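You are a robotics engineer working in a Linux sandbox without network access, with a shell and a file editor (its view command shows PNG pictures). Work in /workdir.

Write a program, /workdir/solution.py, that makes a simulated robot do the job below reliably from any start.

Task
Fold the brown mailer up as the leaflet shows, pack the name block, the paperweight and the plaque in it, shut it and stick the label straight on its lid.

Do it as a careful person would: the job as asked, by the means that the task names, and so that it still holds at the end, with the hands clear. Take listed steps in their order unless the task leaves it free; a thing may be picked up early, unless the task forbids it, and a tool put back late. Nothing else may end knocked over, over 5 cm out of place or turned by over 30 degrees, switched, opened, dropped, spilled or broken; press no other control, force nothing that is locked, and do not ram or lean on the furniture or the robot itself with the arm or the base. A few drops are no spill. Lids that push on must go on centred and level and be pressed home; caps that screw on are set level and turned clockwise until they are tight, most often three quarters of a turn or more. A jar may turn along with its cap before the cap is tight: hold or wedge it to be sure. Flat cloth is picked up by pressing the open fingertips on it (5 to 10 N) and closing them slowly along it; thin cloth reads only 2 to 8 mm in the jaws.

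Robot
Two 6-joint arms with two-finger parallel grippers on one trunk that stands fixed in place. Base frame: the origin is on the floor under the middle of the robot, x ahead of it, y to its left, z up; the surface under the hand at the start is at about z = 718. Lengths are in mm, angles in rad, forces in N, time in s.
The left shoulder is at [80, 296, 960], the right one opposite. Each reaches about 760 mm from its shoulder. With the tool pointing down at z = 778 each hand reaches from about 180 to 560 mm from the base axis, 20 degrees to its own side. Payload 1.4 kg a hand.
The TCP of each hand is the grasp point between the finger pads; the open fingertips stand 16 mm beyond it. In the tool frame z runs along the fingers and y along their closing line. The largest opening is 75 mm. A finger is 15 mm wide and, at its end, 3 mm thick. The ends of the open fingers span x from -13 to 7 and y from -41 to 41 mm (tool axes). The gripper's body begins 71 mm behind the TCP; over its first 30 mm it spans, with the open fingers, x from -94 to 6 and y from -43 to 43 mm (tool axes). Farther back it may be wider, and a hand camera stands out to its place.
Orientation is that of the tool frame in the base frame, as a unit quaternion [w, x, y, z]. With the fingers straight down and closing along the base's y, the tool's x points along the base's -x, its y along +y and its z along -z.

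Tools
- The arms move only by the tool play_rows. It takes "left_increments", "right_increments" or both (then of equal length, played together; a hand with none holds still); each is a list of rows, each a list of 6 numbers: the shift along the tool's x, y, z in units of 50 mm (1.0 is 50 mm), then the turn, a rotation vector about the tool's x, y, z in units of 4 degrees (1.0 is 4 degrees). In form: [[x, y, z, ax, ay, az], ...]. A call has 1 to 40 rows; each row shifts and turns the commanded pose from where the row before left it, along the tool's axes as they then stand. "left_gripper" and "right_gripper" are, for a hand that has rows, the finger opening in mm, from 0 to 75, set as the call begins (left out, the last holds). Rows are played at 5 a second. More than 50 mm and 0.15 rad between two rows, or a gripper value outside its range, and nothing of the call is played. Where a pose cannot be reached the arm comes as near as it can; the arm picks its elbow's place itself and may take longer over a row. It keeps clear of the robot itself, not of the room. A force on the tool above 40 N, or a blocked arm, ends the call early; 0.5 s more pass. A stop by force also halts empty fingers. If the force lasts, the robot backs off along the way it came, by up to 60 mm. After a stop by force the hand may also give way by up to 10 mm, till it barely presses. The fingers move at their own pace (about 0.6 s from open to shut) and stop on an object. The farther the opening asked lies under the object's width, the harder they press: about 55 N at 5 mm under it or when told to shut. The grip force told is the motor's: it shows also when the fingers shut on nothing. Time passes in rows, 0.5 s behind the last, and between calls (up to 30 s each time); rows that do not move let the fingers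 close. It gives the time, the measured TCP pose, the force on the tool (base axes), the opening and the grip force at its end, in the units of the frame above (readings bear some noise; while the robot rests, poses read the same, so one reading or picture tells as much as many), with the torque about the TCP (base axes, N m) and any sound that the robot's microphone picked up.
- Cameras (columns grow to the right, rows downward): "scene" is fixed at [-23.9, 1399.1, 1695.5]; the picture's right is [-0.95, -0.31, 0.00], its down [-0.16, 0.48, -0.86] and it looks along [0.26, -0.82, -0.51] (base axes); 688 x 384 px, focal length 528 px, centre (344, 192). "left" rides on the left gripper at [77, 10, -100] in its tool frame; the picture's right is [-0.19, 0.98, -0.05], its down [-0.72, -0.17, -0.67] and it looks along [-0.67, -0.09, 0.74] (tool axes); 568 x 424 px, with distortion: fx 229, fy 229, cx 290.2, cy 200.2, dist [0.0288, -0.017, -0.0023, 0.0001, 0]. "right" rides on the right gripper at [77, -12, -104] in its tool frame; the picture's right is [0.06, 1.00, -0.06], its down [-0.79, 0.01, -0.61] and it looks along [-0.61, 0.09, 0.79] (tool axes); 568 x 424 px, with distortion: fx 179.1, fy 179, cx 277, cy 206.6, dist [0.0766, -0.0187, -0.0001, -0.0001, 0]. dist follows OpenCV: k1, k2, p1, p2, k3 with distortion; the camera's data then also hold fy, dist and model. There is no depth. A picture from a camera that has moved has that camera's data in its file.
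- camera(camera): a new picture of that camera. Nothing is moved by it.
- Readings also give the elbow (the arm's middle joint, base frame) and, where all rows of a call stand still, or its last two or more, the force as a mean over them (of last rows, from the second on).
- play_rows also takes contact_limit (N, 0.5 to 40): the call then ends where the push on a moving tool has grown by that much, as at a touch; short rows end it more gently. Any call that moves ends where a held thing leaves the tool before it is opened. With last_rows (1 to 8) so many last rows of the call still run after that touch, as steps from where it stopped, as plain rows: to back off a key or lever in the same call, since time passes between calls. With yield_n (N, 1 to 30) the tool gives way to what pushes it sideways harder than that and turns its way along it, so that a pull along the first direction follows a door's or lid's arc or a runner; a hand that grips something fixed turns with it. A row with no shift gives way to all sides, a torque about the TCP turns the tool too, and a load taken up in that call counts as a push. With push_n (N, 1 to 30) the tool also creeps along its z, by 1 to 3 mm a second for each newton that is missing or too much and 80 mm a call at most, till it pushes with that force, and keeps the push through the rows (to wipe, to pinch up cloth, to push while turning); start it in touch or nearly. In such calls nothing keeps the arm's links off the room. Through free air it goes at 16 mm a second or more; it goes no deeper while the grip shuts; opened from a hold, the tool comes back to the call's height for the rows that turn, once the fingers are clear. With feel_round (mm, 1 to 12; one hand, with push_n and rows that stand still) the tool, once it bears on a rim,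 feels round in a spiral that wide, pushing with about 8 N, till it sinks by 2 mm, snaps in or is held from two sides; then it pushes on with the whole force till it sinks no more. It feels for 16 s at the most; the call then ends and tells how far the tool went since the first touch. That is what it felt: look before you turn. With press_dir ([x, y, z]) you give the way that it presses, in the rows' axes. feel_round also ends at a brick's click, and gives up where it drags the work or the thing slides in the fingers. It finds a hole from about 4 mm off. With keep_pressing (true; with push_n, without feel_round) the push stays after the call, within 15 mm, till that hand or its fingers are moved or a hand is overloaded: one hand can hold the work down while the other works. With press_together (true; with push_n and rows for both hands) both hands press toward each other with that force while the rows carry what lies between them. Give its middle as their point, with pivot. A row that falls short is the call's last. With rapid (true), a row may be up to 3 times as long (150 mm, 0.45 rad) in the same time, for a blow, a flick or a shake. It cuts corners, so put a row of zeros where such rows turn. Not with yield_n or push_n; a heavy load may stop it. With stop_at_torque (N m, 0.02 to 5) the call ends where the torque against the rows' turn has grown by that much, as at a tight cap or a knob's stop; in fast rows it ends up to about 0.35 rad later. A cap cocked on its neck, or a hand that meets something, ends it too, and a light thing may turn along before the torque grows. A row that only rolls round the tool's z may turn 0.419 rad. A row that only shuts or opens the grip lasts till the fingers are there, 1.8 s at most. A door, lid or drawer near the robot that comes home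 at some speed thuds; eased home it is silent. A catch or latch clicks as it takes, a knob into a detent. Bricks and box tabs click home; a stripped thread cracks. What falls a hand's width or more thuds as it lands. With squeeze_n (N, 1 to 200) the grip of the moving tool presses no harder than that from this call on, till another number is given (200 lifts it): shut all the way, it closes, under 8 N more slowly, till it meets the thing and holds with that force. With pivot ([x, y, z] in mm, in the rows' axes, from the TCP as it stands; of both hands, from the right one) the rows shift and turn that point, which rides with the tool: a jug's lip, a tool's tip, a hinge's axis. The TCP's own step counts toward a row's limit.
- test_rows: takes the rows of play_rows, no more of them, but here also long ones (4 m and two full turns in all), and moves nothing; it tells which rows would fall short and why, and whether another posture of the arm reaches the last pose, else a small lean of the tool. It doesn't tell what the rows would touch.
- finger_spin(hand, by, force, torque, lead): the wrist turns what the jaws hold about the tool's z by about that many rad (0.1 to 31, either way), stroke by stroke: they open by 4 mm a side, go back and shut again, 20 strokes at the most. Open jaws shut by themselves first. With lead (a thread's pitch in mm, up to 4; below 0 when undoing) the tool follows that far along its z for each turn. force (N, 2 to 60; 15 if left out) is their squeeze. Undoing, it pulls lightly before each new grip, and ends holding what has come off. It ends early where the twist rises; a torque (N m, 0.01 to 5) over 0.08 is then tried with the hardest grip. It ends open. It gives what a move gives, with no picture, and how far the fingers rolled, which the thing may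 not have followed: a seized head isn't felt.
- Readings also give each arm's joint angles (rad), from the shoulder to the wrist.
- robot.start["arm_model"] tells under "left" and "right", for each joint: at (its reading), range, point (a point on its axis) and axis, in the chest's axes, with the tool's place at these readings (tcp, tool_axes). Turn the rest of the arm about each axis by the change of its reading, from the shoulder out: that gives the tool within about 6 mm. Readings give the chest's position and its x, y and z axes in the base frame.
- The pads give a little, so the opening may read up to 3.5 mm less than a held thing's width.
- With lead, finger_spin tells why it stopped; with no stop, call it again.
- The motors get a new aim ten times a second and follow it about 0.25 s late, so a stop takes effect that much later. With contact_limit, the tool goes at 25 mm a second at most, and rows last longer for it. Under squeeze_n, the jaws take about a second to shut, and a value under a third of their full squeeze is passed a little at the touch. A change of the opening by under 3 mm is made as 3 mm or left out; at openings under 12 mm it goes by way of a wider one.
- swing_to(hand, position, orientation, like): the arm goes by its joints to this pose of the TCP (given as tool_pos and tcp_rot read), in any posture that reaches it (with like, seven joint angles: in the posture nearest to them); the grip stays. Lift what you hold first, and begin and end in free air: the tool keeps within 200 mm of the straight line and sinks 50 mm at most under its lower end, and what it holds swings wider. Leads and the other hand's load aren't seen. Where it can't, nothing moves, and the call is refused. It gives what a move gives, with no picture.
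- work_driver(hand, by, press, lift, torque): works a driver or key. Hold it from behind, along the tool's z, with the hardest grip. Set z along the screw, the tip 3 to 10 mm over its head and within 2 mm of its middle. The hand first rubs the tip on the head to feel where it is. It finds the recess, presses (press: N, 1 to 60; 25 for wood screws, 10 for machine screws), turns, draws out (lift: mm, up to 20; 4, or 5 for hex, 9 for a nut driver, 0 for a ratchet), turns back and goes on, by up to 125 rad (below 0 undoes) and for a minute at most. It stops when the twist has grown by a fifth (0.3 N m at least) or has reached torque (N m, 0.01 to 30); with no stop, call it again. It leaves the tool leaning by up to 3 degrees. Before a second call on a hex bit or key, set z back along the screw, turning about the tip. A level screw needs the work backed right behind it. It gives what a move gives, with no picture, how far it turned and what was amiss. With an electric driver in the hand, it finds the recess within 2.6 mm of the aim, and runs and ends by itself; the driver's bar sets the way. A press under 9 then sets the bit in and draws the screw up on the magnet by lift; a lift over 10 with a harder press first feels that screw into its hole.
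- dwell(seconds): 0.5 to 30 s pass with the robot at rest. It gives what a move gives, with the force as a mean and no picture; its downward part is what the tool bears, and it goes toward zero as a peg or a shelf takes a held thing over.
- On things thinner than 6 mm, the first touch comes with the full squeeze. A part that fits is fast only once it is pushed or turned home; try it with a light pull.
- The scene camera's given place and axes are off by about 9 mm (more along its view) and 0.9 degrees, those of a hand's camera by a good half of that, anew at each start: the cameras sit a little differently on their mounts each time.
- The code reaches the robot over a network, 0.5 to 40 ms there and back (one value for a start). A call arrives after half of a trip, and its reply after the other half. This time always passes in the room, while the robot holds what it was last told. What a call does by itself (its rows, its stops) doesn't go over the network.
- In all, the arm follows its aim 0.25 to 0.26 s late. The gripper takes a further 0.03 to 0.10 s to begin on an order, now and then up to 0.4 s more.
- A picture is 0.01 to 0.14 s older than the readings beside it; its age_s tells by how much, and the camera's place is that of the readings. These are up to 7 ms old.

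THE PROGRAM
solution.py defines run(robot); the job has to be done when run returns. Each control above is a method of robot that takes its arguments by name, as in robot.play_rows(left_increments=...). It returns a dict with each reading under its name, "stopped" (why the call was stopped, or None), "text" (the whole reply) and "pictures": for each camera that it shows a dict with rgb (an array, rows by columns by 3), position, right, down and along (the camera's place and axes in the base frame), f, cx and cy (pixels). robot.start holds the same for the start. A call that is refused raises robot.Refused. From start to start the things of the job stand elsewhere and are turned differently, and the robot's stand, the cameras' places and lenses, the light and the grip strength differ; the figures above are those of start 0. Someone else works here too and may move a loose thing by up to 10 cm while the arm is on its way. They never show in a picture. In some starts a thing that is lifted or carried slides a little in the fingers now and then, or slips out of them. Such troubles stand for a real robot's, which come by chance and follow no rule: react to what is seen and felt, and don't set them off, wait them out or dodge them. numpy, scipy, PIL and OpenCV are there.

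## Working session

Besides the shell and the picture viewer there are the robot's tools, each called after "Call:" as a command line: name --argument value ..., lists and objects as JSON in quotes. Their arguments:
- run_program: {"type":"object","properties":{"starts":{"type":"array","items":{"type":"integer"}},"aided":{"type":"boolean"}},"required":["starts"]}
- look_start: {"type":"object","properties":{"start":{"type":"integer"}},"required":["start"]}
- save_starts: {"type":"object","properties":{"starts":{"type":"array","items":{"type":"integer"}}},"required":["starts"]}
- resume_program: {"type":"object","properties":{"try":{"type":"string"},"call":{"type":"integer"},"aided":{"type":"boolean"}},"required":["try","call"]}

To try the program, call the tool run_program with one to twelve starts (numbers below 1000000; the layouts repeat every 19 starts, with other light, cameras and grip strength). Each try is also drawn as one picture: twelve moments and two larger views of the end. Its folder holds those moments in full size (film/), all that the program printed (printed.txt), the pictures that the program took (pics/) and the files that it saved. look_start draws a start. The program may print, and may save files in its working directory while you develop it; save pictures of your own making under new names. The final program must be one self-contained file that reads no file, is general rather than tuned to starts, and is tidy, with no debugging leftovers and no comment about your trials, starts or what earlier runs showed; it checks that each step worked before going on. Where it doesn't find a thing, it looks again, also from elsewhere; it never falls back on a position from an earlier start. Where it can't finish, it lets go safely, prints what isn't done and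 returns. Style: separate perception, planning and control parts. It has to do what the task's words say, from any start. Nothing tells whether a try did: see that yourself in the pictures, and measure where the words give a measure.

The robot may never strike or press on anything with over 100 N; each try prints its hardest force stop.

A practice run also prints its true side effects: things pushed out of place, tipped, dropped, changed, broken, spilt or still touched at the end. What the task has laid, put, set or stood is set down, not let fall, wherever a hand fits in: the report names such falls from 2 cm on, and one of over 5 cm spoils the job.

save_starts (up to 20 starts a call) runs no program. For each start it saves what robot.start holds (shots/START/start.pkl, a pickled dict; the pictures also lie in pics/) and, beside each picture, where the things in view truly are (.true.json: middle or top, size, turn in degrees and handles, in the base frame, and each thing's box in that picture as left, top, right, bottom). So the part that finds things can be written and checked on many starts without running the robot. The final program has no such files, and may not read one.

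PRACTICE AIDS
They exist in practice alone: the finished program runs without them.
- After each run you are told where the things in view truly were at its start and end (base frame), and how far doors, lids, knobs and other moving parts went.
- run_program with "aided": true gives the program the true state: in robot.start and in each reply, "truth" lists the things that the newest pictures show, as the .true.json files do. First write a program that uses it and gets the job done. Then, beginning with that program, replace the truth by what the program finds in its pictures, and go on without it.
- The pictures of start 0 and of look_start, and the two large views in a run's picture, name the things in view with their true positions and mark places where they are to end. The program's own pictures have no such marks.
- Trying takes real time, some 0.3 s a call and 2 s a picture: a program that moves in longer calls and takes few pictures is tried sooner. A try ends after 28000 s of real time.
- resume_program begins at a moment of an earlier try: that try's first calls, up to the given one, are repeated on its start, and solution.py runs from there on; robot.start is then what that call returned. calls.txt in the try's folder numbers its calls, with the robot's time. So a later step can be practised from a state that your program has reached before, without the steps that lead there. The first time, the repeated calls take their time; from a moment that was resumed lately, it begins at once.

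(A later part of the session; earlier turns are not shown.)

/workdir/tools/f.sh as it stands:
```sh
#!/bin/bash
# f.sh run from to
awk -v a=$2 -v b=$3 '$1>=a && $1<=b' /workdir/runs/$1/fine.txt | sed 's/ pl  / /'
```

Call:
run_program --starts '[66,69,71,72,73,74,75,97]' --aided true

```text
start 66: the program ran to its end; ended at 69 s after 31 calls; force stops 0; side effects: none; picture: runs/129_start66/film.png
truly, at the start (base frame, mm): brown mailer middle [341.0, -165.0, 715.0], turned 79.0 degrees; name block middle [319.0, 81.0, 723.0], turned -119.0 degrees; brown mailer inside top [337.0, -164.0, 717.0], turned 79.0 degrees; paperweight middle [553.0, -99.0, 722.0], turned 153.0 degrees; plaque middle [508.0, -57.0, 722.0], turned 48.0 degrees; brown mailer right back ear middle [284.0, -43.0, 715.0], turned to 0.0 degrees (shut 90.0, open 0.0); brown mailer right inner wall middle [375.0, 9.0, 715.0], turned to 0.0 degrees (shut 90.0, open 0.0); brown mailer right lid wing middle [201.0, -39.0, 715.0], turned to 0.0 degrees (shut 90.0, open 0.0); brown mailer right wall top middle [369.0, -21.0, 715.0], turned to 0.0 degrees (shut 90.0, open 0.0); brown mailer right outer wall middle [363.0, -51.0, 715.0], turned to -0.0 degrees (shut 90.0, open 0.0); brown mailer left inner wall middle [306.0, -339.0, 715.0], turned to 0.0 degrees (shut 90.0, open 0.0); brown mailer left wall top middle [312.0, -309.0, 715.0], turned to 0.0 degrees (shut 90.0, open 0.0); brown mailer left outer wall middle [318.0, -279.0, 715.0], turned to -0.0 degrees (shut 90.0, open 0.0); leaflet middle [502.0, -465.0, 846.0], turned -128.0 degrees; brown mailer left front ear middle [398.0, -287.0, 715.0], turned to -0.0 degrees (shut 90.0, open 0.0); brown mailer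 back wall middle [261.0, -149.0, 715.0], turned to -0.0 degrees (shut 90.0, open 0.0)
truly, at the end (base frame, mm): brown mailer middle [341.0, -165.0, 715.0], turned 79.0 degrees; name block middle [319.0, 81.0, 723.0], turned -119.0 degrees; brown mailer inside top [337.0, -164.0, 717.0], turned 79.0 degrees; paperweight middle [553.0, -99.0, 722.0], turned 153.0 degrees; plaque middle [508.0, -57.0, 722.0], turned 48.0 degrees; brown mailer left inner wall middle [306.0, -339.0, 715.0], turned to 0.0 degrees (shut 90.0, open 0.0); brown mailer left wall top middle [312.0, -309.0, 715.0], turned to 0.0 degrees (shut 90.0, open 0.0); brown mailer left outer wall middle [318.0, -279.0, 715.0], turned to -0.0 degrees (shut 90.0, open 0.0); brown mailer left back ear middle [241.0, -256.0, 715.0], turned to 0.0 degrees (shut 90.0, open 0.0); leaflet middle [502.0, -465.0, 846.0], turned -128.0 degrees; label feeder middle [147.0, -517.0, 751.0], turned -112.0 degrees; brown mailer left front ear middle [398.0, -287.0, 715.0], turned to -0.0 degrees (shut 90.0, open 0.0); brown mailer left lid wing middle [164.0, -229.0, 715.0], turned to 0.0 degrees (shut 90.0, open 0.0); brown mailer back wall middle [261.0, -149.0, 715.0], turned to -0.0 degrees (shut 90.0, open 0.0); brown mailer front wall middle [420.0, -181.0, 715.0], turned to 0.0 degrees (shut 90.0, open 0.0); brown mailer lid middle [183.0, -134.0, 715.0], turned to -0.0 degrees (shut 90.0, open 0.0)
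truly, parts that move: brown mailer right back ear turns from 90 (shut) to 0 (open) degrees: 0 at the start, 0 to 0 on the way, 0 at the end; brown mailer right inner wall turns from 90 (shut) to 0 (open) degrees: 0 at the start, 0 to 0 on the way, 0 at the end; brown mailer right lid wing turns from 90 (shut) to 0 (open) degrees: 0 at the start, 0 to 0 on the way, 0 at the end; brown mailer right wall top turns from 90 (shut) to 0 (open) degrees: 0 at the start, 0 to 0 on the way, 0 at the end; brown mailer right outer wall turns from 90 (shut) to 0 (open) degrees: -0 at the start, -0 to -0 on the way, -0 at the end; brown mailer left inner wall turns from 90 (shut) to 0 (open) degrees: 0 at the start, 0 to 0 on the way, 0 at the end; brown mailer left wall top turns from 90 (shut) to 0 (open) degrees: 0 at the start, 0 to 0 on the way, 0 at the end; brown mailer left outer wall turns from 90 (shut) to 0 (open) degrees: -0 at the start, -0 to -0 on the way, -0 at the end

start 69: the program ran to its end; ended at 2157 s after 945 calls; force stops 2, the hardest at 40 N; side effects: none; picture: runs/129_start69/film.png
truly, at the start (base frame, mm): brown mailer middle [511.0, 172.0, 722.0], turned 162.0 degrees; name block middle [329.0, 469.0, 729.0], turned -57.0 degrees; brown mailer inside top [510.0, 168.0, 723.0], turned 162.0 degrees; paperweight middle [412.0, 360.0, 728.0], turned 90.0 degrees; plaque middle [491.0, 343.0, 728.0], turned 74.0 degrees; label middle [506.0, -257.0, 796.0], turned -57.0 degrees; brown mailer right lid wing middle [370.0, 48.0, 722.0], turned to 0.0 degrees (shut 90.0, open 0.0); brown mailer tuck flap middle [440.0, -53.0, 722.0], turned to -0.0 degrees (shut 90.0, open 0.0); brown mailer lid middle [463.0, 19.0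, 722.0], turned to -0.0 degrees (shut 90.0, open 0.0); brown mailer right back ear middle [384.0, 129.0, 722.0], turned to 0.0 degrees (shut 90.0, open 0.0); brown mailer right inner wall middle [343.0, 226.0, 722.0], turned to 0.0 degrees (shut 90.0, open 0.0); brown mailer back wall middle [487.0, 95.0, 722.0], turned to -0.0 degrees (shut 90.0, open 0.0); brown mailer right wall top middle [372.0, 217.0, 722.0], turned to 0.0 degrees (shut 90.0, open 0.0); brown mailer right outer wall middle [401.0, 208.0, 722.0], turned to -0.0 degrees (shut 90.0, open 0.0); brown mailer left lid wing middle [555.0, -11.0, 722.0], turned to 0.0 degrees (shut 90.0, open 0.0); brown mailer right front ear middle [433.0, 281.0, 722.0], turned to -0.0 degrees (shut 90.0, open 0.0)
truly, at the end (base frame, mm): brown mailer middle [452.0, 83.0, 722.0], turned -58.0 degrees; label middle [463.0, 65.0, 776.0], turned -58.0 degrees; brown mailer left wall top middle [407.0, 155.0, 777.0], turned to 93.9 degrees (shut 90.0, open 0.0); brown mailer left outer wall middle [405.0, 158.0, 750.0], turned to 89.5 degrees (shut 90.0, open 0.0); brown mailer left inner wall middle [409.0, 152.0, 750.0], turned to 86.0 degrees (shut 90.0, open 0.0); brown mailer left lid wing middle [414.0, 145.0, 755.0], turned to 101.2 degrees (shut 90.0, open 0.0); label feeder middle [542.0, -234.0, 758.0], turned -57.0 degrees; brown mailer lid middle [452.0, 83.0, 775.0], turned to 91.5 degrees (shut 90.0, open 0.0); brown mailer front wall middle [406.0, 54.0, 749.0], turned to 89.4 degrees (shut 90.0, open 0.0); brown mailer tuck flap middle [409.0, 56.0, 748.0], turned to 88.0 degrees (shut 90.0, open 0.0); brown mailer back wall middle [497.0, 111.0, 750.0], turned to 91.1 degrees (shut 90.0, open 0.0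)
truly, parts that move: brown mailer right lid wing turns from 90 (shut) to 0 (open) degrees: 0 at the start, -0.3 to 159.7 on the way, 94.6 at the end; brown mailer tuck flap turns from 90 (shut) to 0 (open) degrees: -0 at the start, -1.4 to 116.7 on the way, 88 at the end; brown mailer lid turns from 90 (shut) to 0 (open) degrees: -0 at the start, -44.7 to 91.5 on the way, 91.5 at the end; brown mailer right back ear turns from 90 (shut) to 0 (open) degrees: 0 at the start, -53.3 to 145.8 on the way, 89.5 at the end; brown mailer right inner wall turns from 90 (shut) to 0 (open) degrees: 0 at the start, 0 to 111 on the way, 85.2 at the end; brown mailer back wall turns from 90 (shut) to 0 (open) degrees: -0 at the start, -0 to 153.1 on the way, 91.1 at the end; brown mailer right wall top turns from 90 (shut) to 0 (open) degrees: 0 at the start, 0 to 109 on the way, 94.1 at the end; brown mailer right outer wall turns from 90 (shut) to 0 (open) degrees: -0 at the start, -0 to 90.5 on the way, 89.5 at the end

start 71: the program ran to its end; ended at 2446 s after 1076 calls; force stops 1, the hardest at 40 N; side effects: none; picture: runs/129_start71/film.png
truly, at the start (base frame, mm): brown mailer middle [410.0, 15.0, 723.0], turned -104.0 degrees; name block middle [585.0, 172.0, 730.0], turned 44.0 degrees; brown mailer inside top [414.0, 14.0, 724.0], turned -104.0 degrees; paperweight middle [419.0, 371.0, 729.0], turned -82.0 degrees; plaque middle [430.0, 281.0, 729.0], turned -94.0 degrees; label middle [569.0, -254.0, 797.0], turned -50.0 degrees; brown mailer right front ear middle [307.0, -71.0, 723.0], turned to -0.0 degrees (shut 90.0, open 0.0); brown mailer front wall middle [332.0, 34.0, 723.0], turned to 0.0 degrees (shut 90.0, open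 0.0); brown mailer right outer wall middle [383.0, -98.0, 723.0], turned to -0.0 degrees (shut 90.0, open 0.0); brown mailer right wall top middle [375.0, -128.0, 723.0], turned to 0.0 degrees (shut 90.0, open 0.0); brown mailer right inner wall middle [368.0, -157.0, 723.0], turned to 0.0 degrees (shut 90.0, open 0.0); brown mailer right back ear middle [462.0, -109.0, 723.0], turned to 0.0 degrees (shut 90.0, open 0.0); brown mailer left front ear middle [359.0, 139.0, 723.0], turned to -0.0 degrees (shut 90.0, open 0.0); brown mailer back wall middle [489.0, -4.0, 723.0], turned to -0.0 degrees (shut 90.0, open 0.0); brown mailer left outer wall middle [438.0, 128.0, 723.0], turned to -0.0 degrees (shut 90.0, open 0.0); brown mailer left wall top middle [445.0, 158.0, 723.0], turned to 0.0 degrees (shut 90.0, open 0.0)
truly, at the end (base frame, mm): label middle [403.0, -42.0, 777.0], turned -71.0 degrees; brown mailer right wall top middle [423.0, -103.0, 778.0], turned to 87.7 degrees (shut 90.0, open 0.0); brown mailer left wall top middle [366.0, 58.0, 778.0], turned to 93.1 degrees (shut 90.0, open 0.0); brown mailer right outer wall middle [424.0, -106.0, 751.0], turned to 89.5 degrees (shut 90.0, open 0.0); brown mailer right inner wall middle [421.0, -100.0, 751.0], turned to 91.6 degrees (shut 90.0, open 0.0); brown mailer left outer wall middle [365.0, 61.0, 751.0], turned to 89.5 degrees (shut 90.0, open 0.0); brown mailer right lid wing middle [419.0, -92.0, 756.0], turned to 100.3 degrees (shut 90.0, open 0.0); brown mailer left inner wall middle [367.0, 54.0, 750.0], turned to 86.1 degrees (shut 90.0, open 0.0); brown mailer left lid wing middle [370.0, 46.0, 756.0], turned to 100.8 degrees (shut 90.0, open 0.0); brown mailer front wall middle [343.0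, -41.0, 750.0], turned to 89.4 degrees (shut 90.0, open 0.0); brown mailer tuck flap middle [346.0, -40.0, 749.0], turned to 88.0 degrees (shut 90.0, open 0.0); brown mailer lid middle [395.0, -23.0, 775.0], turned to 91.5 degrees (shut 90.0, open 0.0); label feeder middle [602.0, -226.0, 759.0], turned -50.0 degrees
truly, parts that move: brown mailer right front ear turns from 90 (shut) to 0 (open) degrees: -0 at the start, -36.3 to 148.2 on the way, 89.5 at the end; brown mailer front wall turns from 90 (shut) to 0 (open) degrees: 0 at the start, 0 to 148.6 on the way, 89.4 at the end; brown mailer right outer wall turns from 90 (shut) to 0 (open) degrees: -0 at the start, -0 to 90.5 on the way, 89.5 at the end; brown mailer right wall top turns from 90 (shut) to 0 (open) degrees: 0 at the start, 0 to 99.5 on the way, 87.7 at the end; brown mailer right inner wall turns from 90 (shut) to 0 (open) degrees: 0 at the start, 0 to 110.9 on the way, 91.6 at the end; brown mailer right back ear turns from 90 (shut) to 0 (open) degrees: 0 at the start, -41.4 to 149.6 on the way, 89.5 at the end; brown mailer left front ear turns from 90 (shut) to 0 (open) degrees: -0 at the start, -36.3 to 151.7 on the way, 89.5 at the end; brown mailer back wall turns from 90 (shut) to 0 (open) degrees: -0 at the start, -0 to 149.8 on the way, 91.1 at the end

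start 72: the program ran to its end; ended at 2165 s after 956 calls; force stops 2, the hardest at 40 N; side effects: none; picture: runs/129_start72/film.png
truly, at the start (base frame, mm): brown mailer middle [473.0, -41.0, 729.0], turned 144.0 degrees; name block middle [279.0, 285.0, 736.0], turned 45.0 degrees; brown mailer inside top [470.0, -45.0, 730.0], turned 144.0 degrees; paperweight middle [367.0, 245.0, 735.0], turned 34.0 degrees; plaque middle [454.0, 275.0, 735.0], turned 29.0 degrees; label middle [497.0, -376.0, 803.0], turned -52.0 degrees; brown mailer right lid wing middle [299.0, -114.0, 729.0], turned to 0.0 degrees (shut 90.0, open 0.0); brown mailer right inner wall middle [330.0, 64.0, 729.0], turned to 0.0 degrees (shut 90.0, open 0.0); brown mailer right back ear middle [338.0, -41.0, 729.0], turned to 0.0 degrees (shut 90.0, open 0.0); brown mailer right wall top middle [354.0, 46.0, 729.0], turned to 0.0 degrees (shut 90.0, open 0.0); brown mailer lid middle [377.0, -171.0, 729.0], turned to -0.0 degrees (shut 90.0, open 0.0); brown mailer right outer wall middle [379.0, 27.0, 729.0], turned to -0.0 degrees (shut 90.0, open 0.0); brown mailer right front ear middle [433.0, 87.0, 729.0], turned to -0.0 degrees (shut 90.0, open 0.0); brown mailer tuck flap middle [333.0, -232.0, 729.0], turned to -0.0 degrees (shut 90.0, open 0.0); brown mailer back wall middle [425.0, -107.0, 729.0], turned to -0.0 degrees (shut 90.0, open 0.0); brown mailer left lid wing middle [455.0, -229.0, 729.0], turned to 0.0 degrees (shut 90.0, open 0.0)
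truly, at the end (base frame, mm): brown mailer inside top [379.0, -24.0, 730.0], turned -72.0 degrees; label middle [383.0, -45.0, 783.0], turned -72.0 degrees; label feeder middle [531.0, -350.0, 765.0], turned -52.0 degrees; brown mailer right wall top middle [402.0, -107.0, 784.0], turned to 85.2 degrees (shut 90.0, open 0.0); brown mailer right outer wall middle [403.0, -110.0, 757.0], turned to 89.5 degrees (shut 90.0, open 0.0); brown mailer right inner wall middle [401.0, -103.0, 758.0], turned to 94.0 degrees (shut 90.0, open 0.0); brown mailer right lid wing middle [399.0, -97.0, 762.0], turned to 93.7 degrees (shut 90.0, open 0.0); brown mailer left wall top middle [348.0, 55.0, 784.0], turned to 92.0 degrees (shut 90.0, open 0.0); brown mailer left outer wall middle [347.0, 58.0, 757.0], turned to 89.5 degrees (shut 90.0, open 0.0); brown mailer left inner wall middle [349.0, 51.0, 757.0], turned to 87.3 degrees (shut 90.0, open 0.0); brown mailer front wall middle [324.0, -43.0, 756.0], turned to 89.3 degrees (shut 90.0, open 0.0); brown mailer left lid wing middle [353.0, 44.0, 762.0], turned to 101.5 degrees (shut 90.0, open 0.0); brown mailer tuck flap middle [327.0, -42.0, 755.0], turned to 88.1 degrees (shut 90.0, open 0.0); brown mailer lid middle [375.0, -26.0, 782.0], turned to 91.4 degrees (shut 90.0, open 0.0)
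truly, parts that move: brown mailer right lid wing turns from 90 (shut) to 0 (open) degrees: 0 at the start, -0.7 to 158.6 on the way, 93.7 at the end; brown mailer right inner wall turns from 90 (shut) to 0 (open) degrees: 0 at the start, -0.8 to 110.2 on the way, 94 at the end; brown mailer right back ear turns from 90 (shut) to 0 (open) degrees: 0 at the start, -46.5 to 146 on the way, 89.5 at the end; brown mailer right wall top turns from 90 (shut) to 0 (open) degrees: 0 at the start, 0 to 109.1 on the way, 85.2 at the end; brown mailer lid turns from 90 (shut) to 0 (open) degrees: -0 at the start, -40.6 to 91.4 on the way, 91.4 at the end; brown mailer right outer wall turns from 90 (shut) to 0 (open) degrees: -0 at the start, -0 to 90.5 on the way, 89.5 at the end; brown mailer right front ear turns from 90 (shut) to 0 (open) degrees: -0 at the start, -27.9 to 150.8 on the way, 89.5 at the end; brown mailer tuck flap turns from 90 (shut) to 0 (open) degrees: -0 at the start, -1.3 to 116.7 on the way, 88.1 at the end

start 73: the program ran to its end; ended at 640 s after 250 calls; force stops 2, the hardest at 46 N; side effects: none; picture: runs/129_start73/film.png
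truly, at the start (base frame, mm): brown mailer middle [401.0, -133.0, 714.0], turned -79.0 degrees; name block middle [513.0, 178.0, 722.0], turned -80.0 degrees; brown mailer inside top [405.0, -132.0, 716.0], turned -79.0 degrees; paperweight middle [637.0, 142.0, 721.0], turned 123.0 degrees; plaque middle [483.0, 74.0, 721.0], turned 59.0 degrees; label middle [480.0, -420.0, 788.0], turned -111.0 degrees; brown mailer front wall middle [322.0, -148.0, 714.0], turned to 0.0 degrees (shut 90.0, open 0.0); brown mailer right front ear middle [344.0, -254.0, 714.0], turned to -0.0 degrees (shut 90.0, open 0.0); brown mailer left front ear middle [302.0, -42.0, 714.0], turned to -0.0 degrees (shut 90.0, open 0.0); brown mailer right outer wall middle [424.0, -247.0, 714.0], turned to -0.0 degrees (shut 90.0, open 0.0); brown mailer left outer wall middle [379.0, -19.0, 714.0], turned to -0.0 degrees (shut 90.0, open 0.0); brown mailer right wall top middle [430.0, -277.0, 714.0], turned to 0.0 degrees (shut 90.0, open 0.0); brown mailer left wall top middle [373.0, 11.0, 714.0], turned to 0.0 degrees (shut 90.0, open 0.0); brown mailer back wall middle [481.0, -117.0, 714.0], turned to -0.0 degrees (shut 90.0, open 0.0); brown mailer right inner wall middle [436.0, -307.0, 714.0], turned to 0.0 degrees (shut 90.0, open 0.0); brown mailer right back ear middle [501.0, -224.0, 714.0], turned to 0.0 degrees (shut 90.0, open 0.0)
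truly, at the end (base frame, mm): brown mailer middle [373.0, -110.0, 714.0], turned -68.0 degrees; name block middle [520.0, 442.0, 722.0], turned 59.0 degrees; brown mailer inside top [377.0, -109.0, 716.0], turned -68.0 degrees; paperweight middle [637.0, 142.0, 721.0], turned 123.0 degrees; plaque middle [354.0, 447.0, 721.0], turned -2.0 degrees; label middle [480.0, -420.0, 788.0], turned -111.0 degrees; brown mailer right front ear middle [340.0, -240.0, 714.0], turned to 0.0 degrees (shut 90.0, open 0.0); brown mailer right inner wall middle [439.0, -274.0, 714.0], turned to 0.1 degrees (shut 90.0, open 0.0); brown mailer right wall top middle [428.0, -246.0, 714.0], turned to -0.1 degrees (shut 90.0, open 0.0); brown mailer right outer wall middle [417.0, -218.0, 714.0], turned to 0.1 degrees (shut 90.0, open 0.0); label feeder middle [520.0, -435.0, 750.0], turned -111.0 degrees; brown mailer front wall middle [298.0, -140.0, 714.0], turned to 0.0 degrees (shut 90.0, open 0.0); brown mailer right back ear middle [488.0, -181.0, 714.0], turned to 0.1 degrees (shut 90.0, open 0.0); brown mailer left inner wall middle [307.0, 54.0, 714.0], turned to 0.0 degrees (shut 90.0, open 0.0); brown mailer left wall top middle [319.0, 26.0, 714.0], turned to 0.0 degrees (shut 90.0, open 0.0); brown mailer left front ear middle [259.0, -39.0, 714.0], turned to 0.1 degrees (shut 90.0, open 0.0)
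truly, parts that move: brown mailer front wall turns from 90 (shut) to 0 (open) degrees: 0 at the start, 0 to 10.8 on the way, 0 at the end; brown mailer right front ear turns from 90 (shut) to 0 (open) degrees: -0 at the start, -0 to -0 on the way, 0 at the end; brown mailer left front ear turns from 90 (shut) to 0 (open) degrees: -0 at the start, -0 to 0.1 on the way, 0.1 at the end; brown mailer right outer wall turns from 90 (shut) to 0 (open) degrees: -0 at the start, -0 to 0.1 on the way, 0.1 at the end; brown mailer left outer wall turns from 90 (shut) to 0 (open) degrees: -0 at the start, -0 to 0.1 on the way, 0.1 at the end; brown mailer right wall top turns from 90 (shut) to 0 (open) degrees: 0 at the start, -0.1 to 0 on the way, -0.1 at the end; brown mailer left wall top turns from 90 (shut) to 0 (open) degrees: 0 at the start, 0 to 0 on the way, 0 at the end; brown mailer back wall turns from 90 (shut) to 0 (open) degrees: -0 at the start, -0 to -0 on the way, 0 at the end

start 74: the program ran to its end; ended at 2043 s after 866 calls; force stops 1, the hardest at 40 N; side effects: none; picture: runs/129_start74/film.png
truly, at the start (base frame, mm): brown mailer middle [451.0, -50.0, 729.0], turned -25.0 degrees; name block middle [403.0, 373.0, 737.0], turned -93.0 degrees; brown mailer inside top [453.0, -46.0, 731.0], turned -25.0 degrees; paperweight middle [505.0, 316.0, 736.0], turned 33.0 degrees; plaque middle [351.0, 282.0, 736.0], turned 152.0 degrees; label middle [560.0, -261.0, 803.0], turned -78.0 degrees; brown mailer left lid wing middle [430.0, 137.0, 729.0], turned to 0.0 degrees (shut 90.0, open 0.0); brown mailer left back ear middle [386.0, 68.0, 729.0], turned to 0.0 degrees (shut 90.0, open 0.0); brown mailer lid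 middle [518.0, 96.0, 729.0], turned to -0.0 degrees (shut 90.0, open 0.0); brown mailer tuck flap middle [550.0, 165.0, 729.0], turned to -0.0 degrees (shut 90.0, open 0.0); brown mailer left inner wall middle [290.0, 24.0, 729.0], turned to 0.0 degrees (shut 90.0, open 0.0); brown mailer left wall top middle [318.0, 11.0, 729.0], turned to 0.0 degrees (shut 90.0, open 0.0); brown mailer left outer wall middle [346.0, -1.0, 729.0], turned to -0.0 degrees (shut 90.0, open 0.0); brown mailer back wall middle [485.0, 24.0, 729.0], turned to -0.0 degrees (shut 90.0, open 0.0); brown mailer right lid wing middle [607.0, 56.0, 729.0], turned to 0.0 degrees (shut 90.0, open 0.0); brown mailer left front ear middle [320.0, -77.0, 729.0], turned to -0.0 degrees (shut 90.0, open 0.0)
truly, at the end (base frame, mm): brown mailer inside top [411.0, -14.0, 731.0], turned -70.0 degrees; label middle [413.0, -35.0, 784.0], turned -71.0 degrees; brown mailer left wall top middle [378.0, 65.0, 784.0], turned to 93.8 degrees (shut 90.0, open 0.0); brown mailer right wall top middle [436.0, -96.0, 784.0], turned to 93.6 degrees (shut 90.0, open 0.0); brown mailer left outer wall middle [377.0, 68.0, 757.0], turned to 89.5 degrees (shut 90.0, open 0.0); brown mailer right outer wall middle [437.0, -99.0, 757.0], turned to 89.5 degrees (shut 90.0, open 0.0); brown mailer right inner wall middle [435.0, -92.0, 757.0], turned to 86.0 degrees (shut 90.0, open 0.0); brown mailer right lid wing middle [432.0, -84.0, 763.0], turned to 102.5 degrees (shut 90.0, open 0.0); brown mailer left inner wall middle [379.0, 61.0, 757.0], turned to 85.4 degrees (shut 90.0, open 0.0); brown mailer left lid wing middle [383.0, 54.0, 763.0], turned to 100.3 degrees (shut 90.0, open 0.0); brown mailer front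 wall middle [356.0, -34.0, 757.0], turned to 89.4 degrees (shut 90.0, open 0.0); brown mailer tuck flap middle [359.0, -33.0, 756.0], turned to 88.0 degrees (shut 90.0, open 0.0); brown mailer lid middle [408.0, -15.0, 782.0], turned to 91.5 degrees (shut 90.0, open 0.0); label feeder middle [602.0, -251.0, 765.0], turned -78.0 degrees
truly, parts that move: brown mailer left lid wing turns from 90 (shut) to 0 (open) degrees: 0 at the start, -0.1 to 168.5 on the way, 100.3 at the end; brown mailer left back ear turns from 90 (shut) to 0 (open) degrees: 0 at the start, -27.9 to 147.1 on the way, 89.5 at the end; brown mailer lid turns from 90 (shut) to 0 (open) degrees: -0 at the start, -43.2 to 91.5 on the way, 91.5 at the end; brown mailer tuck flap turns from 90 (shut) to 0 (open) degrees: -0 at the start, -1.2 to 116.6 on the way, 88 at the end; brown mailer left inner wall turns from 90 (shut) to 0 (open) degrees: 0 at the start, 0 to 105.4 on the way, 85.4 at the end; brown mailer left wall top turns from 90 (shut) to 0 (open) degrees: 0 at the start, 0 to 107.2 on the way, 93.8 at the end; brown mailer left outer wall turns from 90 (shut) to 0 (open) degrees: -0 at the start, -0 to 90.5 on the way, 89.5 at the end; brown mailer back wall turns from 90 (shut) to 0 (open) degrees: -0 at the start, -0 to 146.7 on the way, 91.1 at the end

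start 75: the program ran to its end; ended at 2328 s after 1005 calls; force stops 1, the hardest at 40 N; side effects: none; picture: runs/129_start75/film.png
truly, at the start (base frame, mm): brown mailer middle [326.0, -6.0, 712.0], turned -51.0 degrees; name block middle [236.0, 460.0, 720.0], turned 154.0 degrees; brown mailer inside top [329.0, -3.0, 714.0], turned -51.0 degrees; paperweight middle [545.0, 282.0, 719.0], turned 81.0 degrees; plaque middle [437.0, 247.0, 719.0], turned -67.0 degrees; label middle [526.0, -284.0, 786.0], turned -121.0 degrees; brown mailer front wall middle [263.0, -56.0, 712.0], turned to 0.0 degrees (shut 90.0, open 0.0); brown mailer left front ear middle [196.0, 29.0, 712.0], turned to -0.0 degrees (shut 90.0, open 0.0); brown mailer left outer wall middle [254.0, 85.0, 712.0], turned to -0.0 degrees (shut 90.0, open 0.0); brown mailer left wall top middle [235.0, 109.0, 712.0], turned to 0.0 degrees (shut 90.0, open 0.0); brown mailer back wall middle [390.0, 45.0, 712.0], turned to -0.0 degrees (shut 90.0, open 0.0); brown mailer right front ear middle [331.0, -140.0, 712.0], turned to -0.0 degrees (shut 90.0, open 0.0); brown mailer right outer wall middle [398.0, -97.0, 712.0], turned to -0.0 degrees (shut 90.0, open 0.0); brown mailer left back ear middle [321.0, 128.0, 712.0], turned to 0.0 degrees (shut 90.0, open 0.0); brown mailer left inner wall middle [216.0, 133.0, 712.0], turned to 0.0 degrees (shut 90.0, open 0.0); brown mailer left lid wing middle [392.0, 170.0, 712.0], turned to 0.0 degrees (shut 90.0, open 0.0)
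truly, at the end (base frame, mm): brown mailer inside top [375.0, 82.0, 714.0], turned -90.0 degrees; label middle [370.0, 62.0, 767.0], turned -91.0 degrees; brown mailer left wall top middle [372.0, 167.0, 767.0], turned to 94.8 degrees (shut 90.0, open 0.0); brown mailer left outer wall middle [372.0, 171.0, 740.0], turned to 89.5 degrees (shut 90.0, open 0.0); brown mailer left lid wing middle [372.0, 159.0, 745.0], turned to 91.3 degrees (shut 90.0, open 0.0); brown mailer left inner wall middle [372.0, 163.0, 740.0], turned to 84.5 degrees (shut 90.0, open 0.0); brown mailer lid middle [372.0, 82.0, 765.0], turned to 91.4 degrees (shut 90.0, open 0.0); brown mailer front wall middle [317.0, 82.0, 740.0], turned to 89.3 degrees (shut 90.0, open 0.0); brown mailer tuck flap middle [320.0, 82.0, 739.0], turned to 88.2 degrees (shut 90.0, open 0.0); label feeder middle [563.0, -306.0, 748.0], turned -121.0 degrees; brown mailer back wall middle [424.0, 82.0, 740.0], turned to 91.2 degrees (shut 90.0, open 0.0); brown mailer right wall top middle [370.0, -3.0, 768.0], turned to 89.0 degrees (shut 90.0, open 0.0)
truly, parts that move: brown mailer front wall turns from 90 (shut) to 0 (open) degrees: 0 at the start, 0 to 147.2 on the way, 89.3 at the end; brown mailer left front ear turns from 90 (shut) to 0 (open) degrees: -0 at the start, -29.9 to 154.3 on the way, 89.5 at the end; brown mailer left outer wall turns from 90 (shut) to 0 (open) degrees: -0 at the start, -0 to 90.5 on the way, 89.5 at the end; brown mailer left wall top turns from 90 (shut) to 0 (open) degrees: 0 at the start, 0 to 109.2 on the way, 94.8 at the end; brown mailer back wall turns from 90 (shut) to 0 (open) degrees: -0 at the start, -0.1 to 146.8 on the way, 91.2 at the end; brown mailer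 right front ear turns from 90 (shut) to 0 (open) degrees: -0 at the start, -29.9 to 149.1 on the way, 89.5 at the end; brown mailer right outer wall turns from 90 (shut) to 0 (open) degrees: -0 at the start, -0 to 90.5 on the way, 89.5 at the end; brown mailer left back ear turns from 90 (shut) to 0 (open) degrees: 0 at the start, -28 to 147.3 on the way, 89.5 at the end

start 97: the program ran to its end; ended at 2661 s after 1121 calls; force stops 1, the hardest at 40 N; side effects: none; picture: runs/129_start97/film.png
truly, at the start (base frame, mm): brown mailer middle [346.0, 165.0, 723.0], turned -51.0 degrees; name block middle [196.0, 552.0, 731.0], turned 126.0 degrees; brown mailer inside top [349.0, 167.0, 725.0], turned -51.0 degrees; paperweight middle [304.0, 385.0, 730.0], turned -175.0 degrees; plaque middle [305.0, 564.0, 730.0], turned 176.0 degrees; label middle [355.0, -132.0, 797.0], turned -42.0 degrees; brown mailer right front ear middle [351.0, 30.0, 723.0], turned to -0.0 degrees (shut 90.0, open 0.0); label feeder middle [384.0, -100.0, 759.0], turned -42.0 degrees; brown mailer front wall middle [283.0, 114.0, 723.0], turned to 0.0 degrees (shut 90.0, open 0.0); brown mailer right outer wall middle [418.0, 74.0, 723.0], turned to -0.0 degrees (shut 90.0, open 0.0); brown mailer right wall top middle [437.0, 50.0, 723.0], turned to 0.0 degrees (shut 90.0, open 0.0); brown mailer right inner wall middle [456.0, 26.0, 723.0], turned to 0.0 degrees (shut 90.0, open 0.0); brown mailer left lid wing middle [412.0, 341.0, 723.0], turned to 0.0 degrees (shut 90.0, open 0.0); brown mailer left front ear middle [216.0, 200.0, 723.0], turned to -0.0 degrees (shut 90.0, open 0.0); brown mailer left back ear middle [341.0, 299.0, 723.0], turned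 to 0.0 degrees (shut 90.0, open 0.0); brown mailer left inner wall middle [236.0, 303.0, 723.0], turned to 0.0 degrees (shut 90.0, open 0.0)
truly, at the end (base frame, mm): brown mailer middle [468.0, 80.0, 723.0], turned -113.0 degrees; name block middle [495.0, 89.0, 734.0], turned -112.0 degrees; plaque middle [452.0, 107.0, 733.0], turned 67.0 degrees; label middle [355.0, -132.0, 797.0], turned -42.0 degrees; brown mailer tuck flap middle [418.0, 101.0, 829.0], turned to 58.1 degrees (shut 90.0, open 0.0); brown mailer left lid wing middle [496.0, 150.0, 793.0], turned to 93.2 degrees (shut 90.0, open 0.0); label feeder middle [384.0, -100.0, 759.0], turned -42.0 degrees; brown mailer left wall top middle [501.0, 158.0, 778.0], turned to 87.2 degrees (shut 90.0, open 0.0); brown mailer front wall middle [419.0, 100.0, 750.0], turned to 90.7 degrees (shut 90.0, open 0.0); brown mailer left outer wall middle [502.0, 161.0, 751.0], turned to 89.5 degrees (shut 90.0, open 0.0); brown mailer lid middle [477.0, 76.0, 808.0], turned to 53.5 degrees (shut 90.0, open 0.0); brown mailer left inner wall middle [500.0, 155.0, 752.0], turned to 92.0 degrees (shut 90.0, open 0.0); brown mailer right lid wing middle [437.0, 11.0, 793.0], turned to 94.0 degrees (shut 90.0, open 0.0)
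truly, parts that move: brown mailer right front ear turns from 90 (shut) to 0 (open) degrees: -0 at the start, -24.5 to 150.3 on the way, 89.5 at the end; brown mailer front wall turns from 90 (shut) to 0 (open) degrees: 0 at the start, 0 to 145 on the way, 90.7 at the end; brown mailer right outer wall turns from 90 (shut) to 0 (open) degrees: -0 at the start, -0.2 to 92.7 on the way, 89.6 at the end; brown mailer right wall top turns from 90 (shut) to 0 (open) degrees: 0 at the start, -0.1 to 104.6 on the way, 80.6 at the end; brown mailer right inner wall turns from 90 (shut) to 0 (open) degrees: 0 at the start, -0.1 to 111 on the way, 98.6 at the end; brown mailer left lid wing turns from 90 (shut) to 0 (open) degrees: 0 at the start, -0.2 to 157.3 on the way, 93.2 at the end; brown mailer left front ear turns from 90 (shut) to 0 (open) degrees: -0 at the start, -24.5 to 153.8 on the way, 89.5 at the end; brown mailer left back ear turns from 90 (shut) to 0 (open) degrees: 0 at the start, -49.7 to 145.3 on the way, 89.5 at the end
```

```bash
cd /workdir && cat > tools/s.sh <<'EOF'
for r in runs/$1_start*; do echo "== $r"; grep -E "^!!|^>" $r/log.txt | grep -vE "click|leant|limit at 4[01] N|held thing left the tool;" | cut -c1-130; tail -1 $r/log.txt | sed -E 's/ \. / /g; s/!([0-9]+) [a-z][^0-9!]*/!/g; s/(DONE|STOP[^[]*) \[.* (nam\[)/\1 \2/' | cut -c1-300; done
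EOF
chmod +x tools/s.sh; tools/s.sh 129
```

```text
== runs/129_start66
> 29 right hand out of reach, approached as far as the arm can: row 16 (row 16: the arm would meet the other arm; short by 15.0 mm
!! 29 a move ended early (out of reach) @ survey:60 look_round:51 travel:135
END !341,-165,79] nam[237,69,8,162,0] pla[138,-143,7,-31,0] pap[105,-196,7,74,0] lab[-374,166,74,169,0] n31 sim69 real60
== runs/129_start69
END 1 2 3 m 4 m m m 5 6 7 8 9 10 11 12 13 14 15 16 17 m 18 19 20 21 22 DONE nam[-19,25,10,-2,0] pla[-21,-27,9,0,0] pap[43,-5,9,-116,0] lab[21,0,54,0,3] n945 sim2157 real2504
== runs/129_start71
!! 151 the mailer is stuck @ advance:68 move_mailer:103 drag:216 expect:244
END 1 2 m !3 4 m m 5 6 7 8 9 10 11 12 13 14 15 16 17 m 18 19 20 21 22 DONE nam[-20,20,10,0,0] pla[-24,-18,9,3,0] pap[43,-8,9,134,0] lab[21,2,54,-1,3] n1076 sim2446 real2864
== runs/129_start72
!! 821 the tuck flap has slipped from the fingertip @ fold:92 shut_lid:346 expect:244
!! 845 the tuck flap has slipped from the fingertip @ fold:92 shut_lid:346 expect:244
END 1 2 m 3 4 m 5 6 7 8 9 10 11 12 13 14 15 16 17 m 18 19 20 !!21 22 DONE nam[-22,21,10,1,0] pla[-19,-29,9,0,0] pap[41,-5,9,-5,0] lab[21,2,54,0,3] n956 sim2165 real2632
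== runs/129_start73
> 56 left hand out of reach, approached as far as the arm can: row 4 (row 4: the arm would meet the other arm; short by 5.0 mm and
!! 60 a move ended early (out of reach) @ fold:92 pry_front:127 pry:113
> 146 stopped in row 4 (right hand): the force on the tool passed its limit at 44 N (the readings are from after the stop); the co
> 148 stopped (right hand): the force on the tool passed its limit at 46 N (the readings are from after the stop); the commanded p
!! 151 the mailer is stuck @ advance:68 move_mailer:103 drag:216 expect:244
!! 249 could not pry the front wall up: the mailer is stuck; a move @ work_at:53
END 1 !!!373,-110,-68] nam[-457,343,8,127,0] pla[-524,191,7,66,0] pap[-135,339,7,-169,0] lab[328,-17,74,-43,0] n250 sim640 real1030
== runs/129_start74
END 1 2 3 4 m 5 6 7 8 9 10 11 12 13 14 15 16 17 m 18 19 20 21 22 DONE nam[-19,22,11,180,0] pla[-22,-25,10,-179,0] pap[45,-5,10,-58,0] lab[21,-1,55,-1,3] n866 sim2043 real2366
== runs/129_start75
!! 119 the fingers missed their hold @ carry:147 pick_up:28 grip:198 expect:244
!! 492 the mailer has moved @ glance:96
END 1 2 m !3 4 m m 5 6 7 8 9 10 !11 12 13 14 15 m 16 17 18 19 20 21 22 DONE nam[-11,31,11,-179,0] pla[-20,-22,10,0,0] pap[47,-1,10,-148,0] lab[20,-1,55,-1,3] n1005 sim2328 real2802
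== runs/129_start97
!! 98 the fingers missed their hold @ carry:147 pick_up:28 grip:198 expect:244
!! 1120 could not shut the lid: it does not stay as it should @ work_at:53
END 1 2 m !3 m m m 4 m 5 6 m 7 8 m 9 10 11 12 13 14 m 15 m 16 m 17 m 18 19 m 20 !468,80,-113] f91 b91 l54 t58 rfe90 rbe90 rw94 ro90 rt81 ri99 lfe90 lbe90 lw93 lo90 lt87 li92 nam[-19,21,11,1,0] pla[-19,-25,10,-180,0] pap[43,-8,10,-142,0] lab[239,-21,74,71,0] n1121 sim2661 real2932
```

```bash
cd /workdir && grep -v "^glance\|^spot" runs/129_start73/log.txt | cut -c1-120 | head -30; sed -n '/STEP 19/,$p' runs/129_start97/log.txt | cut -c1-120
```

```text
survey 44 [401,-133,-79] [383,-126,-78] feeder [464,-402,-108] nam[488,186,102]e[1,-2,1] pla[461,82,75]e[2,-1,15] pap[61
STEP 1 pry the front wall up @ 44
fold 44 r+1 pry_front[0] r0 + l+1 pin[22] r2
> 56 left hand out of reach, approached as far as the arm can: row 4 (row 4: the arm would meet the other arm; short by 
!! 60 a move ended early (out of reach) @ fold:92 pry_front:127 pry:113
= 72 t176 [367,-105,-81] err[0,0,0,0]
move 72 l+1 pin[19, 64] r7 [115,0] [420,0,-10] 25/25
carry 75 name block l [494,184,281] > [500,450,60]
put 94 nam[-516,237,8,140,0]
= 105 t295 [367,-105,-81] err[-1,-1,0,0]
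move 105 r+1 pin[19, 64] r7 [176,0] [420,-40,-10] 24/24
carry 108 plaque l [467,79,60] > [325,450,0]
put 127 pla[-547,74,7,79,0]
= 138 t400 [367,-105,-81] err[-1,-1,0,0]
move 138 r+1 pin[19, 64] r7 [176,0] [420,-60,-10] 23/23
> 146 stopped in row 4 (right hand): the force on the tool passed its limit at 44 N (the readings are from after the sto
> 148 stopped (right hand): the force on the tool passed its limit at 46 N (the readings are from after the stop); the c
!! 151 the mailer is stuck @ advance:68 move_mailer:103 drag:216 expect:244
= 162 t464 [382,-109,-68] err[0,-1,0,0]
fold 162 r+1 pry_front[15] r1 + l+1 pin[22] r2
= 202 t540 [377,-109,-68] err[0,-2,0,0]
fold 202 r+1 pry_front[30] r2 + l+1 pin[22] r2
= 249 t633 [373,-110,-68] err[0,-1,0,0]
!! 249 could not pry the front wall up: the mailer is stuck; a move @ work_at:53
END 1 !60 a move ended early (out of reach) m m m !151 the mailer is stuck !249 could not pry the front wall up: the mai
STEP 19 bend the tuck flap @ 988
move 988 l-1 grip_wall[0] r0 [30,-53,27] [380,120,-100] 14/14
glance 992 l err[-1,2,0,0] rt+9
= 1012 t2392 [371,120,-99] err[-2,2,0,0] rt+9
fold 1012 r+1 bend_tuck[60] r1 + l-1 grip_wall[9] r0
glance 1016 l err[-2,2,0,0] rt+9
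glance 1022 r err[-2,1,1,0] rt+9
= 1046 t2474 [373,120,-100] l-19 t58 err[-2,1,1,0] rt+9
STEP 20 shut the lid @ 1046
fold 1046 l-1 shut_lid[30] r1
glance 1050 l err[-2,1,1,0] rt+9
= 1071 t2537 [395,115,-104] f91 b91 l54 t45 err[-2,1,0,0] rt+9
fold 1071 l-1 shut_lid[15] r0
glance 1075 l err[-2,1,0,0] rt+9
= 1096 t2602 [433,97,-113] t58 err[-3,1,0,0] rt+9
fold 1096 r+1 shut_lid[15] r0
glance 1099 r err[-3,1,0,0] rt+9
= 1120 t2654 [468,80,-113] err[-3,1,1,0] rt+9
!! 1120 could not shut the lid: it does not stay as it should @ work_at:53
END 1 2 m !98 the fingers missed their hold m 3 m m m 4 m 5 6 m 7 8 m 9 10 11 12 13 14 m 15 m 16 m 17 m 18 19 m 20 !1120
```

```bash
cd /workdir && tools/f.sh 129_start73 47 60 | cut -c1-130; tools/f.sh 129_start73 143 150 | cut -c1-130;  tools/f.sh 129_start73 166 190 | cut -c1-130
```

```text
47 l[42,30,34] d[2,0,2] F[-7,-5,1] g0
49 l[40,29,0] d[0,-2,-1] F[3,3,9] g0
50 l[34,26,-7] d[-6,-5,-9] F[4,3,24] g0
51 r[199,-158,291] d[0,-1,-1] F[0,0,0] g40
52 r[41,-95,30] d[1,2,-1] F[0,-1,2] g40
54 r[41,-94,0] d[1,0,-1] F[-2,0,9] g40
55 r[41,-94,0] d[1,0,-1] F[-1,1,9] g40
56 l[36,21,-8] d[-5,-10,-10] F[0,6,24] g0 r[41,-81,2] d[1,2,1] F[2,-15,3] g41/5
57 r[41,-81,2] d[0,0,0] F[2,-15,4] g41/5
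58 r[27,-47,75] d[-15,39,8] F[1,2,-2] g40
59 l[36,21,-8] d[0,0,1] F[1,7,25] g0
60 l[7,27,14] d[-41,-32,-35] F[2,0,0] g0 x367 y-105 yaw-81
143 r[174,-5,0] d[-1,-3,-3] F[0,4,18] g64
144 r[171,15,1] d[-6,3,-2] F[-1,-9,18] g64 x379 yaw-72
145 r[164,24,-1] d[-10,-19,-4] F[0,-19,29] g62 x388 y-107 yaw-64
146 r[172,23,6] d[17,-84,0] F[0,1,8] g64 x386
147 sw 
148 sw  x382 y-109 yaw-68
149 r[174,32,9] d[25,-88,3] F[1,-8,12] g60
150 r[191,51,21] d[43,-69,15] F[0,4,-2] g61
166 l[38,26,1] d[0,-2,-1] F[2,3,10] g0
167 l[32,23,-6] d[-6,-5,-8] F[4,2,21] g0
168 r[193,-185,291] d[-1,-2,-1] F[2,2,2] g40
169 r[38,-97,31] d[-2,0,-1] F[1,0,1] g40
171 r[37,-97,2] d[-2,-1,0] F[-1,1,14] g40
172 r[36,-99,2] d[-2,-3,-1] F[0,0,2] g40
173 l[33,18,-5] d[-5,-11,-7] F[5,10,20] g0 r[38,-84,4] d[0,1,0] F[0,-14,2] g41/5
174 l[33,22,-5] d[-6,-7,-8] F[2,3,21] g0 r[38,-88,2] d[-1,-1,-1] F[0,0,2] g40
175 l[34,18,-5] d[-5,-11,-7] F[7,9,20] g0 r[39,-81,14] d[0,5,2] F[1,-13,-4] g41/6 f11
176 l[34,17,-5] d[-8,-16,-7] F[0,8,22] g0 r[36,2,56] d[-5,78,26] F[0,-1,-3] g40 f0 x377
177 l[32,22,-5] d[-9,-11,-8] F[0,2,22] g0 r[39,-97,18] d[-2,0,0] F[1,1,-2] g40
178 r[42,-95,38] d[0,-1,0] F[0,2,-2] g40
180 r[42,-94,6] d[0,-2,0] F[0,0,14] g40
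181 r[42,-96,6] d[1,-3,-2] F[-1,2,4] g40
182 l[33,18,-5] d[-8,-15,-7] F[6,8,20] g0 r[45,-86,6] d[4,-4,-1] F[0,-15,19] g41/4
183 l[32,21,-5] d[-9,-12,-7] F[4,3,20] g0 r[43,-89,6] d[2,-6,-2] F[-1,-3,12] g40
184 l[33,19,-5] d[-8,-14,-7] F[3,8,22] g0 r[44,-85,17] d[2,-2,0] F[2,-6,-6] g41/5 f8
185 l[32,21,-5] d[-9,-12,-8] F[4,3,21] g0 r[42,-44,70] d[1,14,10] F[0,1,-2] g40 f-0
186 l[32,22,-5] d[-9,-11,-8] F[3,3,22] g0 r[42,-96,37] d[1,-2,-1] F[-1,2,-3] g40
187 r[42,-96,37] d[1,-2,-2] F[-1,2,-2] g40
188 r[50,-108,99] d[1,-2,-1] F[-1,1,-3] g40
189 l[44,31,7] d[3,-2,5] F[2,1,0] g0
190 l[21,40,58] d[-1,-1,-1] F[3,1,-3] g0
```

```bash
cd /workdir && tools/f.sh 129_start97 1049 1060 | cut -c1-130; tools/f.sh 129_start97 1076 1085 | cut -c1-130; sed -n '/STEP 10/,/STEP 12/p' runs/129_start97/log.txt | cut -c1-130 | grep -v ^glance; tools/f.sh 129_start72 812 820 | cut -c1-130;  tools/f.sh 129_start72 838 843 | cut -c1-130; tools/f.sh 129_start72 861 868 | cut -c1-130; grep "shut_lid\[" runs/129_start72/log.txt
```

```text
1049 l[-7,92,210] d[1,-1,1] F[0,-7,-3] g52
1051 l[-7,25,143] d[0,-7,-4] F[1,1,5] g52 l21 t101
1052 l[-7,21,143] d[0,-5,-4] F[1,2,5] g39 t104
1053 l[-7,-8,120] d[0,7,-1] F[1,1,3] g39 l40 t101 x393 y115 yaw-104
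1054 l[-6,-16,118] d[1,5,-1] F[-1,2,1] g35 l42 t93 x395
1055 l[-6,-52,66] d[-2,-2,-3] F[0,-1,4] g35 l77 t71
1056 l[-5,-58,76] d[-2,5,-1] F[0,-1,2] g44 t61
1057 l[-5,-60,59] d[-2,5,2] F[-4,-4,23] g44 f91 l87 t31
1058 dw  t27
1059 l[-4,-60,60] d[-1,6,3] F[-4,1,11] g44
1060 l[-18,-67,118] d[0,0,0] F[1,1,-2] g44 l54 t45
1076 l[-9,-40,101] d[-1,16,10] F[0,-1,2] g52 l63 t65 x423 y101 yaw-110
1077 l[-5,-45,100] d[0,19,12] F[0,3,-1] g39 t63 x426
1078 l[-8,-44,97] d[-1,17,11] F[0,-2,1] g39 t65 x430 y98 yaw-112
1079 l[-6,-52,90] d[-1,11,8] F[-1,0,2] g35 l65 t63
1080 l[-6,-73,63] d[-1,-5,-6] F[-1,0,3] g35 l74 t59
1081 l[-3,-85,75] d[-1,-2,-2] F[0,-3,0] g44 x433
1082 l[0,-89,52] d[1,-4,-5] F[-1,-1,1] g44 l82
1083 dw 
1084 l[0,-88,54] d[1,-3,-3] F[-1,0,-1] g44
1085 l[-10,-88,120] d[-1,-1,-1] F[1,0,-2] g44 l54
STEP 10 roll the right side in @ 536
fold 536 r+1 fold_side[15, 20] r2 + l-1 pin_upright[20, 16, 50] r0
> 579 stopped in row 13 (right hand): the held thing left the tool; the commanded pose is now the measured one
> 582 stopped in row 1 (right hand): the held thing left the tool; the commanded pose is now the measured one
> 593 heard: click, click
= 610 t1523 [537,20,-75] f88 b88 rbe90 ro90 rt80 ri99 lo23 lt9 li5 err[-1,4,1,0] rt+10 lo+7 lt-9
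STEP 11 roll the left side in @ 610
fold 610 l-1 fold_side[0, 20] r1 + r+1 pin[16, 50] r0
> 629 stopped in row 2 (right hand): the force on the tool passed its limit at 40 N (the readings are from after the stop); the co
> 634 heard: click, click
= 656 t1625 [538,10,-76] lbe90 lo90 lt87 li94 err[-2,3,0,0] rt+10
STEP 12 pack the name block @ 656
813 l[-6,29,141] d[-1,-3,-5] F[4,1,5] g52 l18 t106
814 l[-7,24,140] d[-2,-1,-6] F[4,2,3] g39 l14 t111
815 l[-7,3,117] d[-3,2,-3] F[2,-1,5] g39 l30 t117 x376
816 l[-6,0,117] d[-2,3,-1] F[0,-1,4] g37/16
817 l[-5,-1,118] d[-1,2,0] F[2,1,2] g36/12 b91
818 l[-6,5,146] d[12,3,-33] F[-1,1,1] g34 l18 t90 x371
819 sw  t80
820 sw 
838 l[-3,16,135] d[0,1,-6] F[3,2,2] g39 t111
839 l[-3,4,118] d[0,2,-3] F[4,0,5] g39 l28 t117 x373 yaw-72
840 l[-2,1,116] d[0,3,-2] F[1,0,3] g36/15 l30 y-27
841 l[-2,-5,118] d[1,0,0] F[1,0,2] g36/2 l32 t112 x376
842 sw 
843 sw 
861 r[4,13,133] d[-2,2,-5] F[-1,3,2] g39 t112
862 r[5,2,118] d[-1,-2,-3] F[-1,-1,4] g39 l30 t117
863 r[3,0,117] d[-2,0,-1] F[0,1,4] g36/4
864 r[5,-31,67] d[0,-2,-1] F[-1,0,3] g36/2 l70
865 r[5,-39,75] d[-1,3,0] F[1,-3,2] g45 l72 t102
866 r[5,-42,53] d[-1,3,-4] F[-2,3,3] g45 l91 t88
867 dw 
868 r[4,-44,55] d[-1,2,-2] F[-1,2,-1] g45
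fold 808 l-1 shut_lid[30] r1
fold 832 l-1 shut_lid[15] r0
fold 856 r+1 shut_lid[15] r0
```

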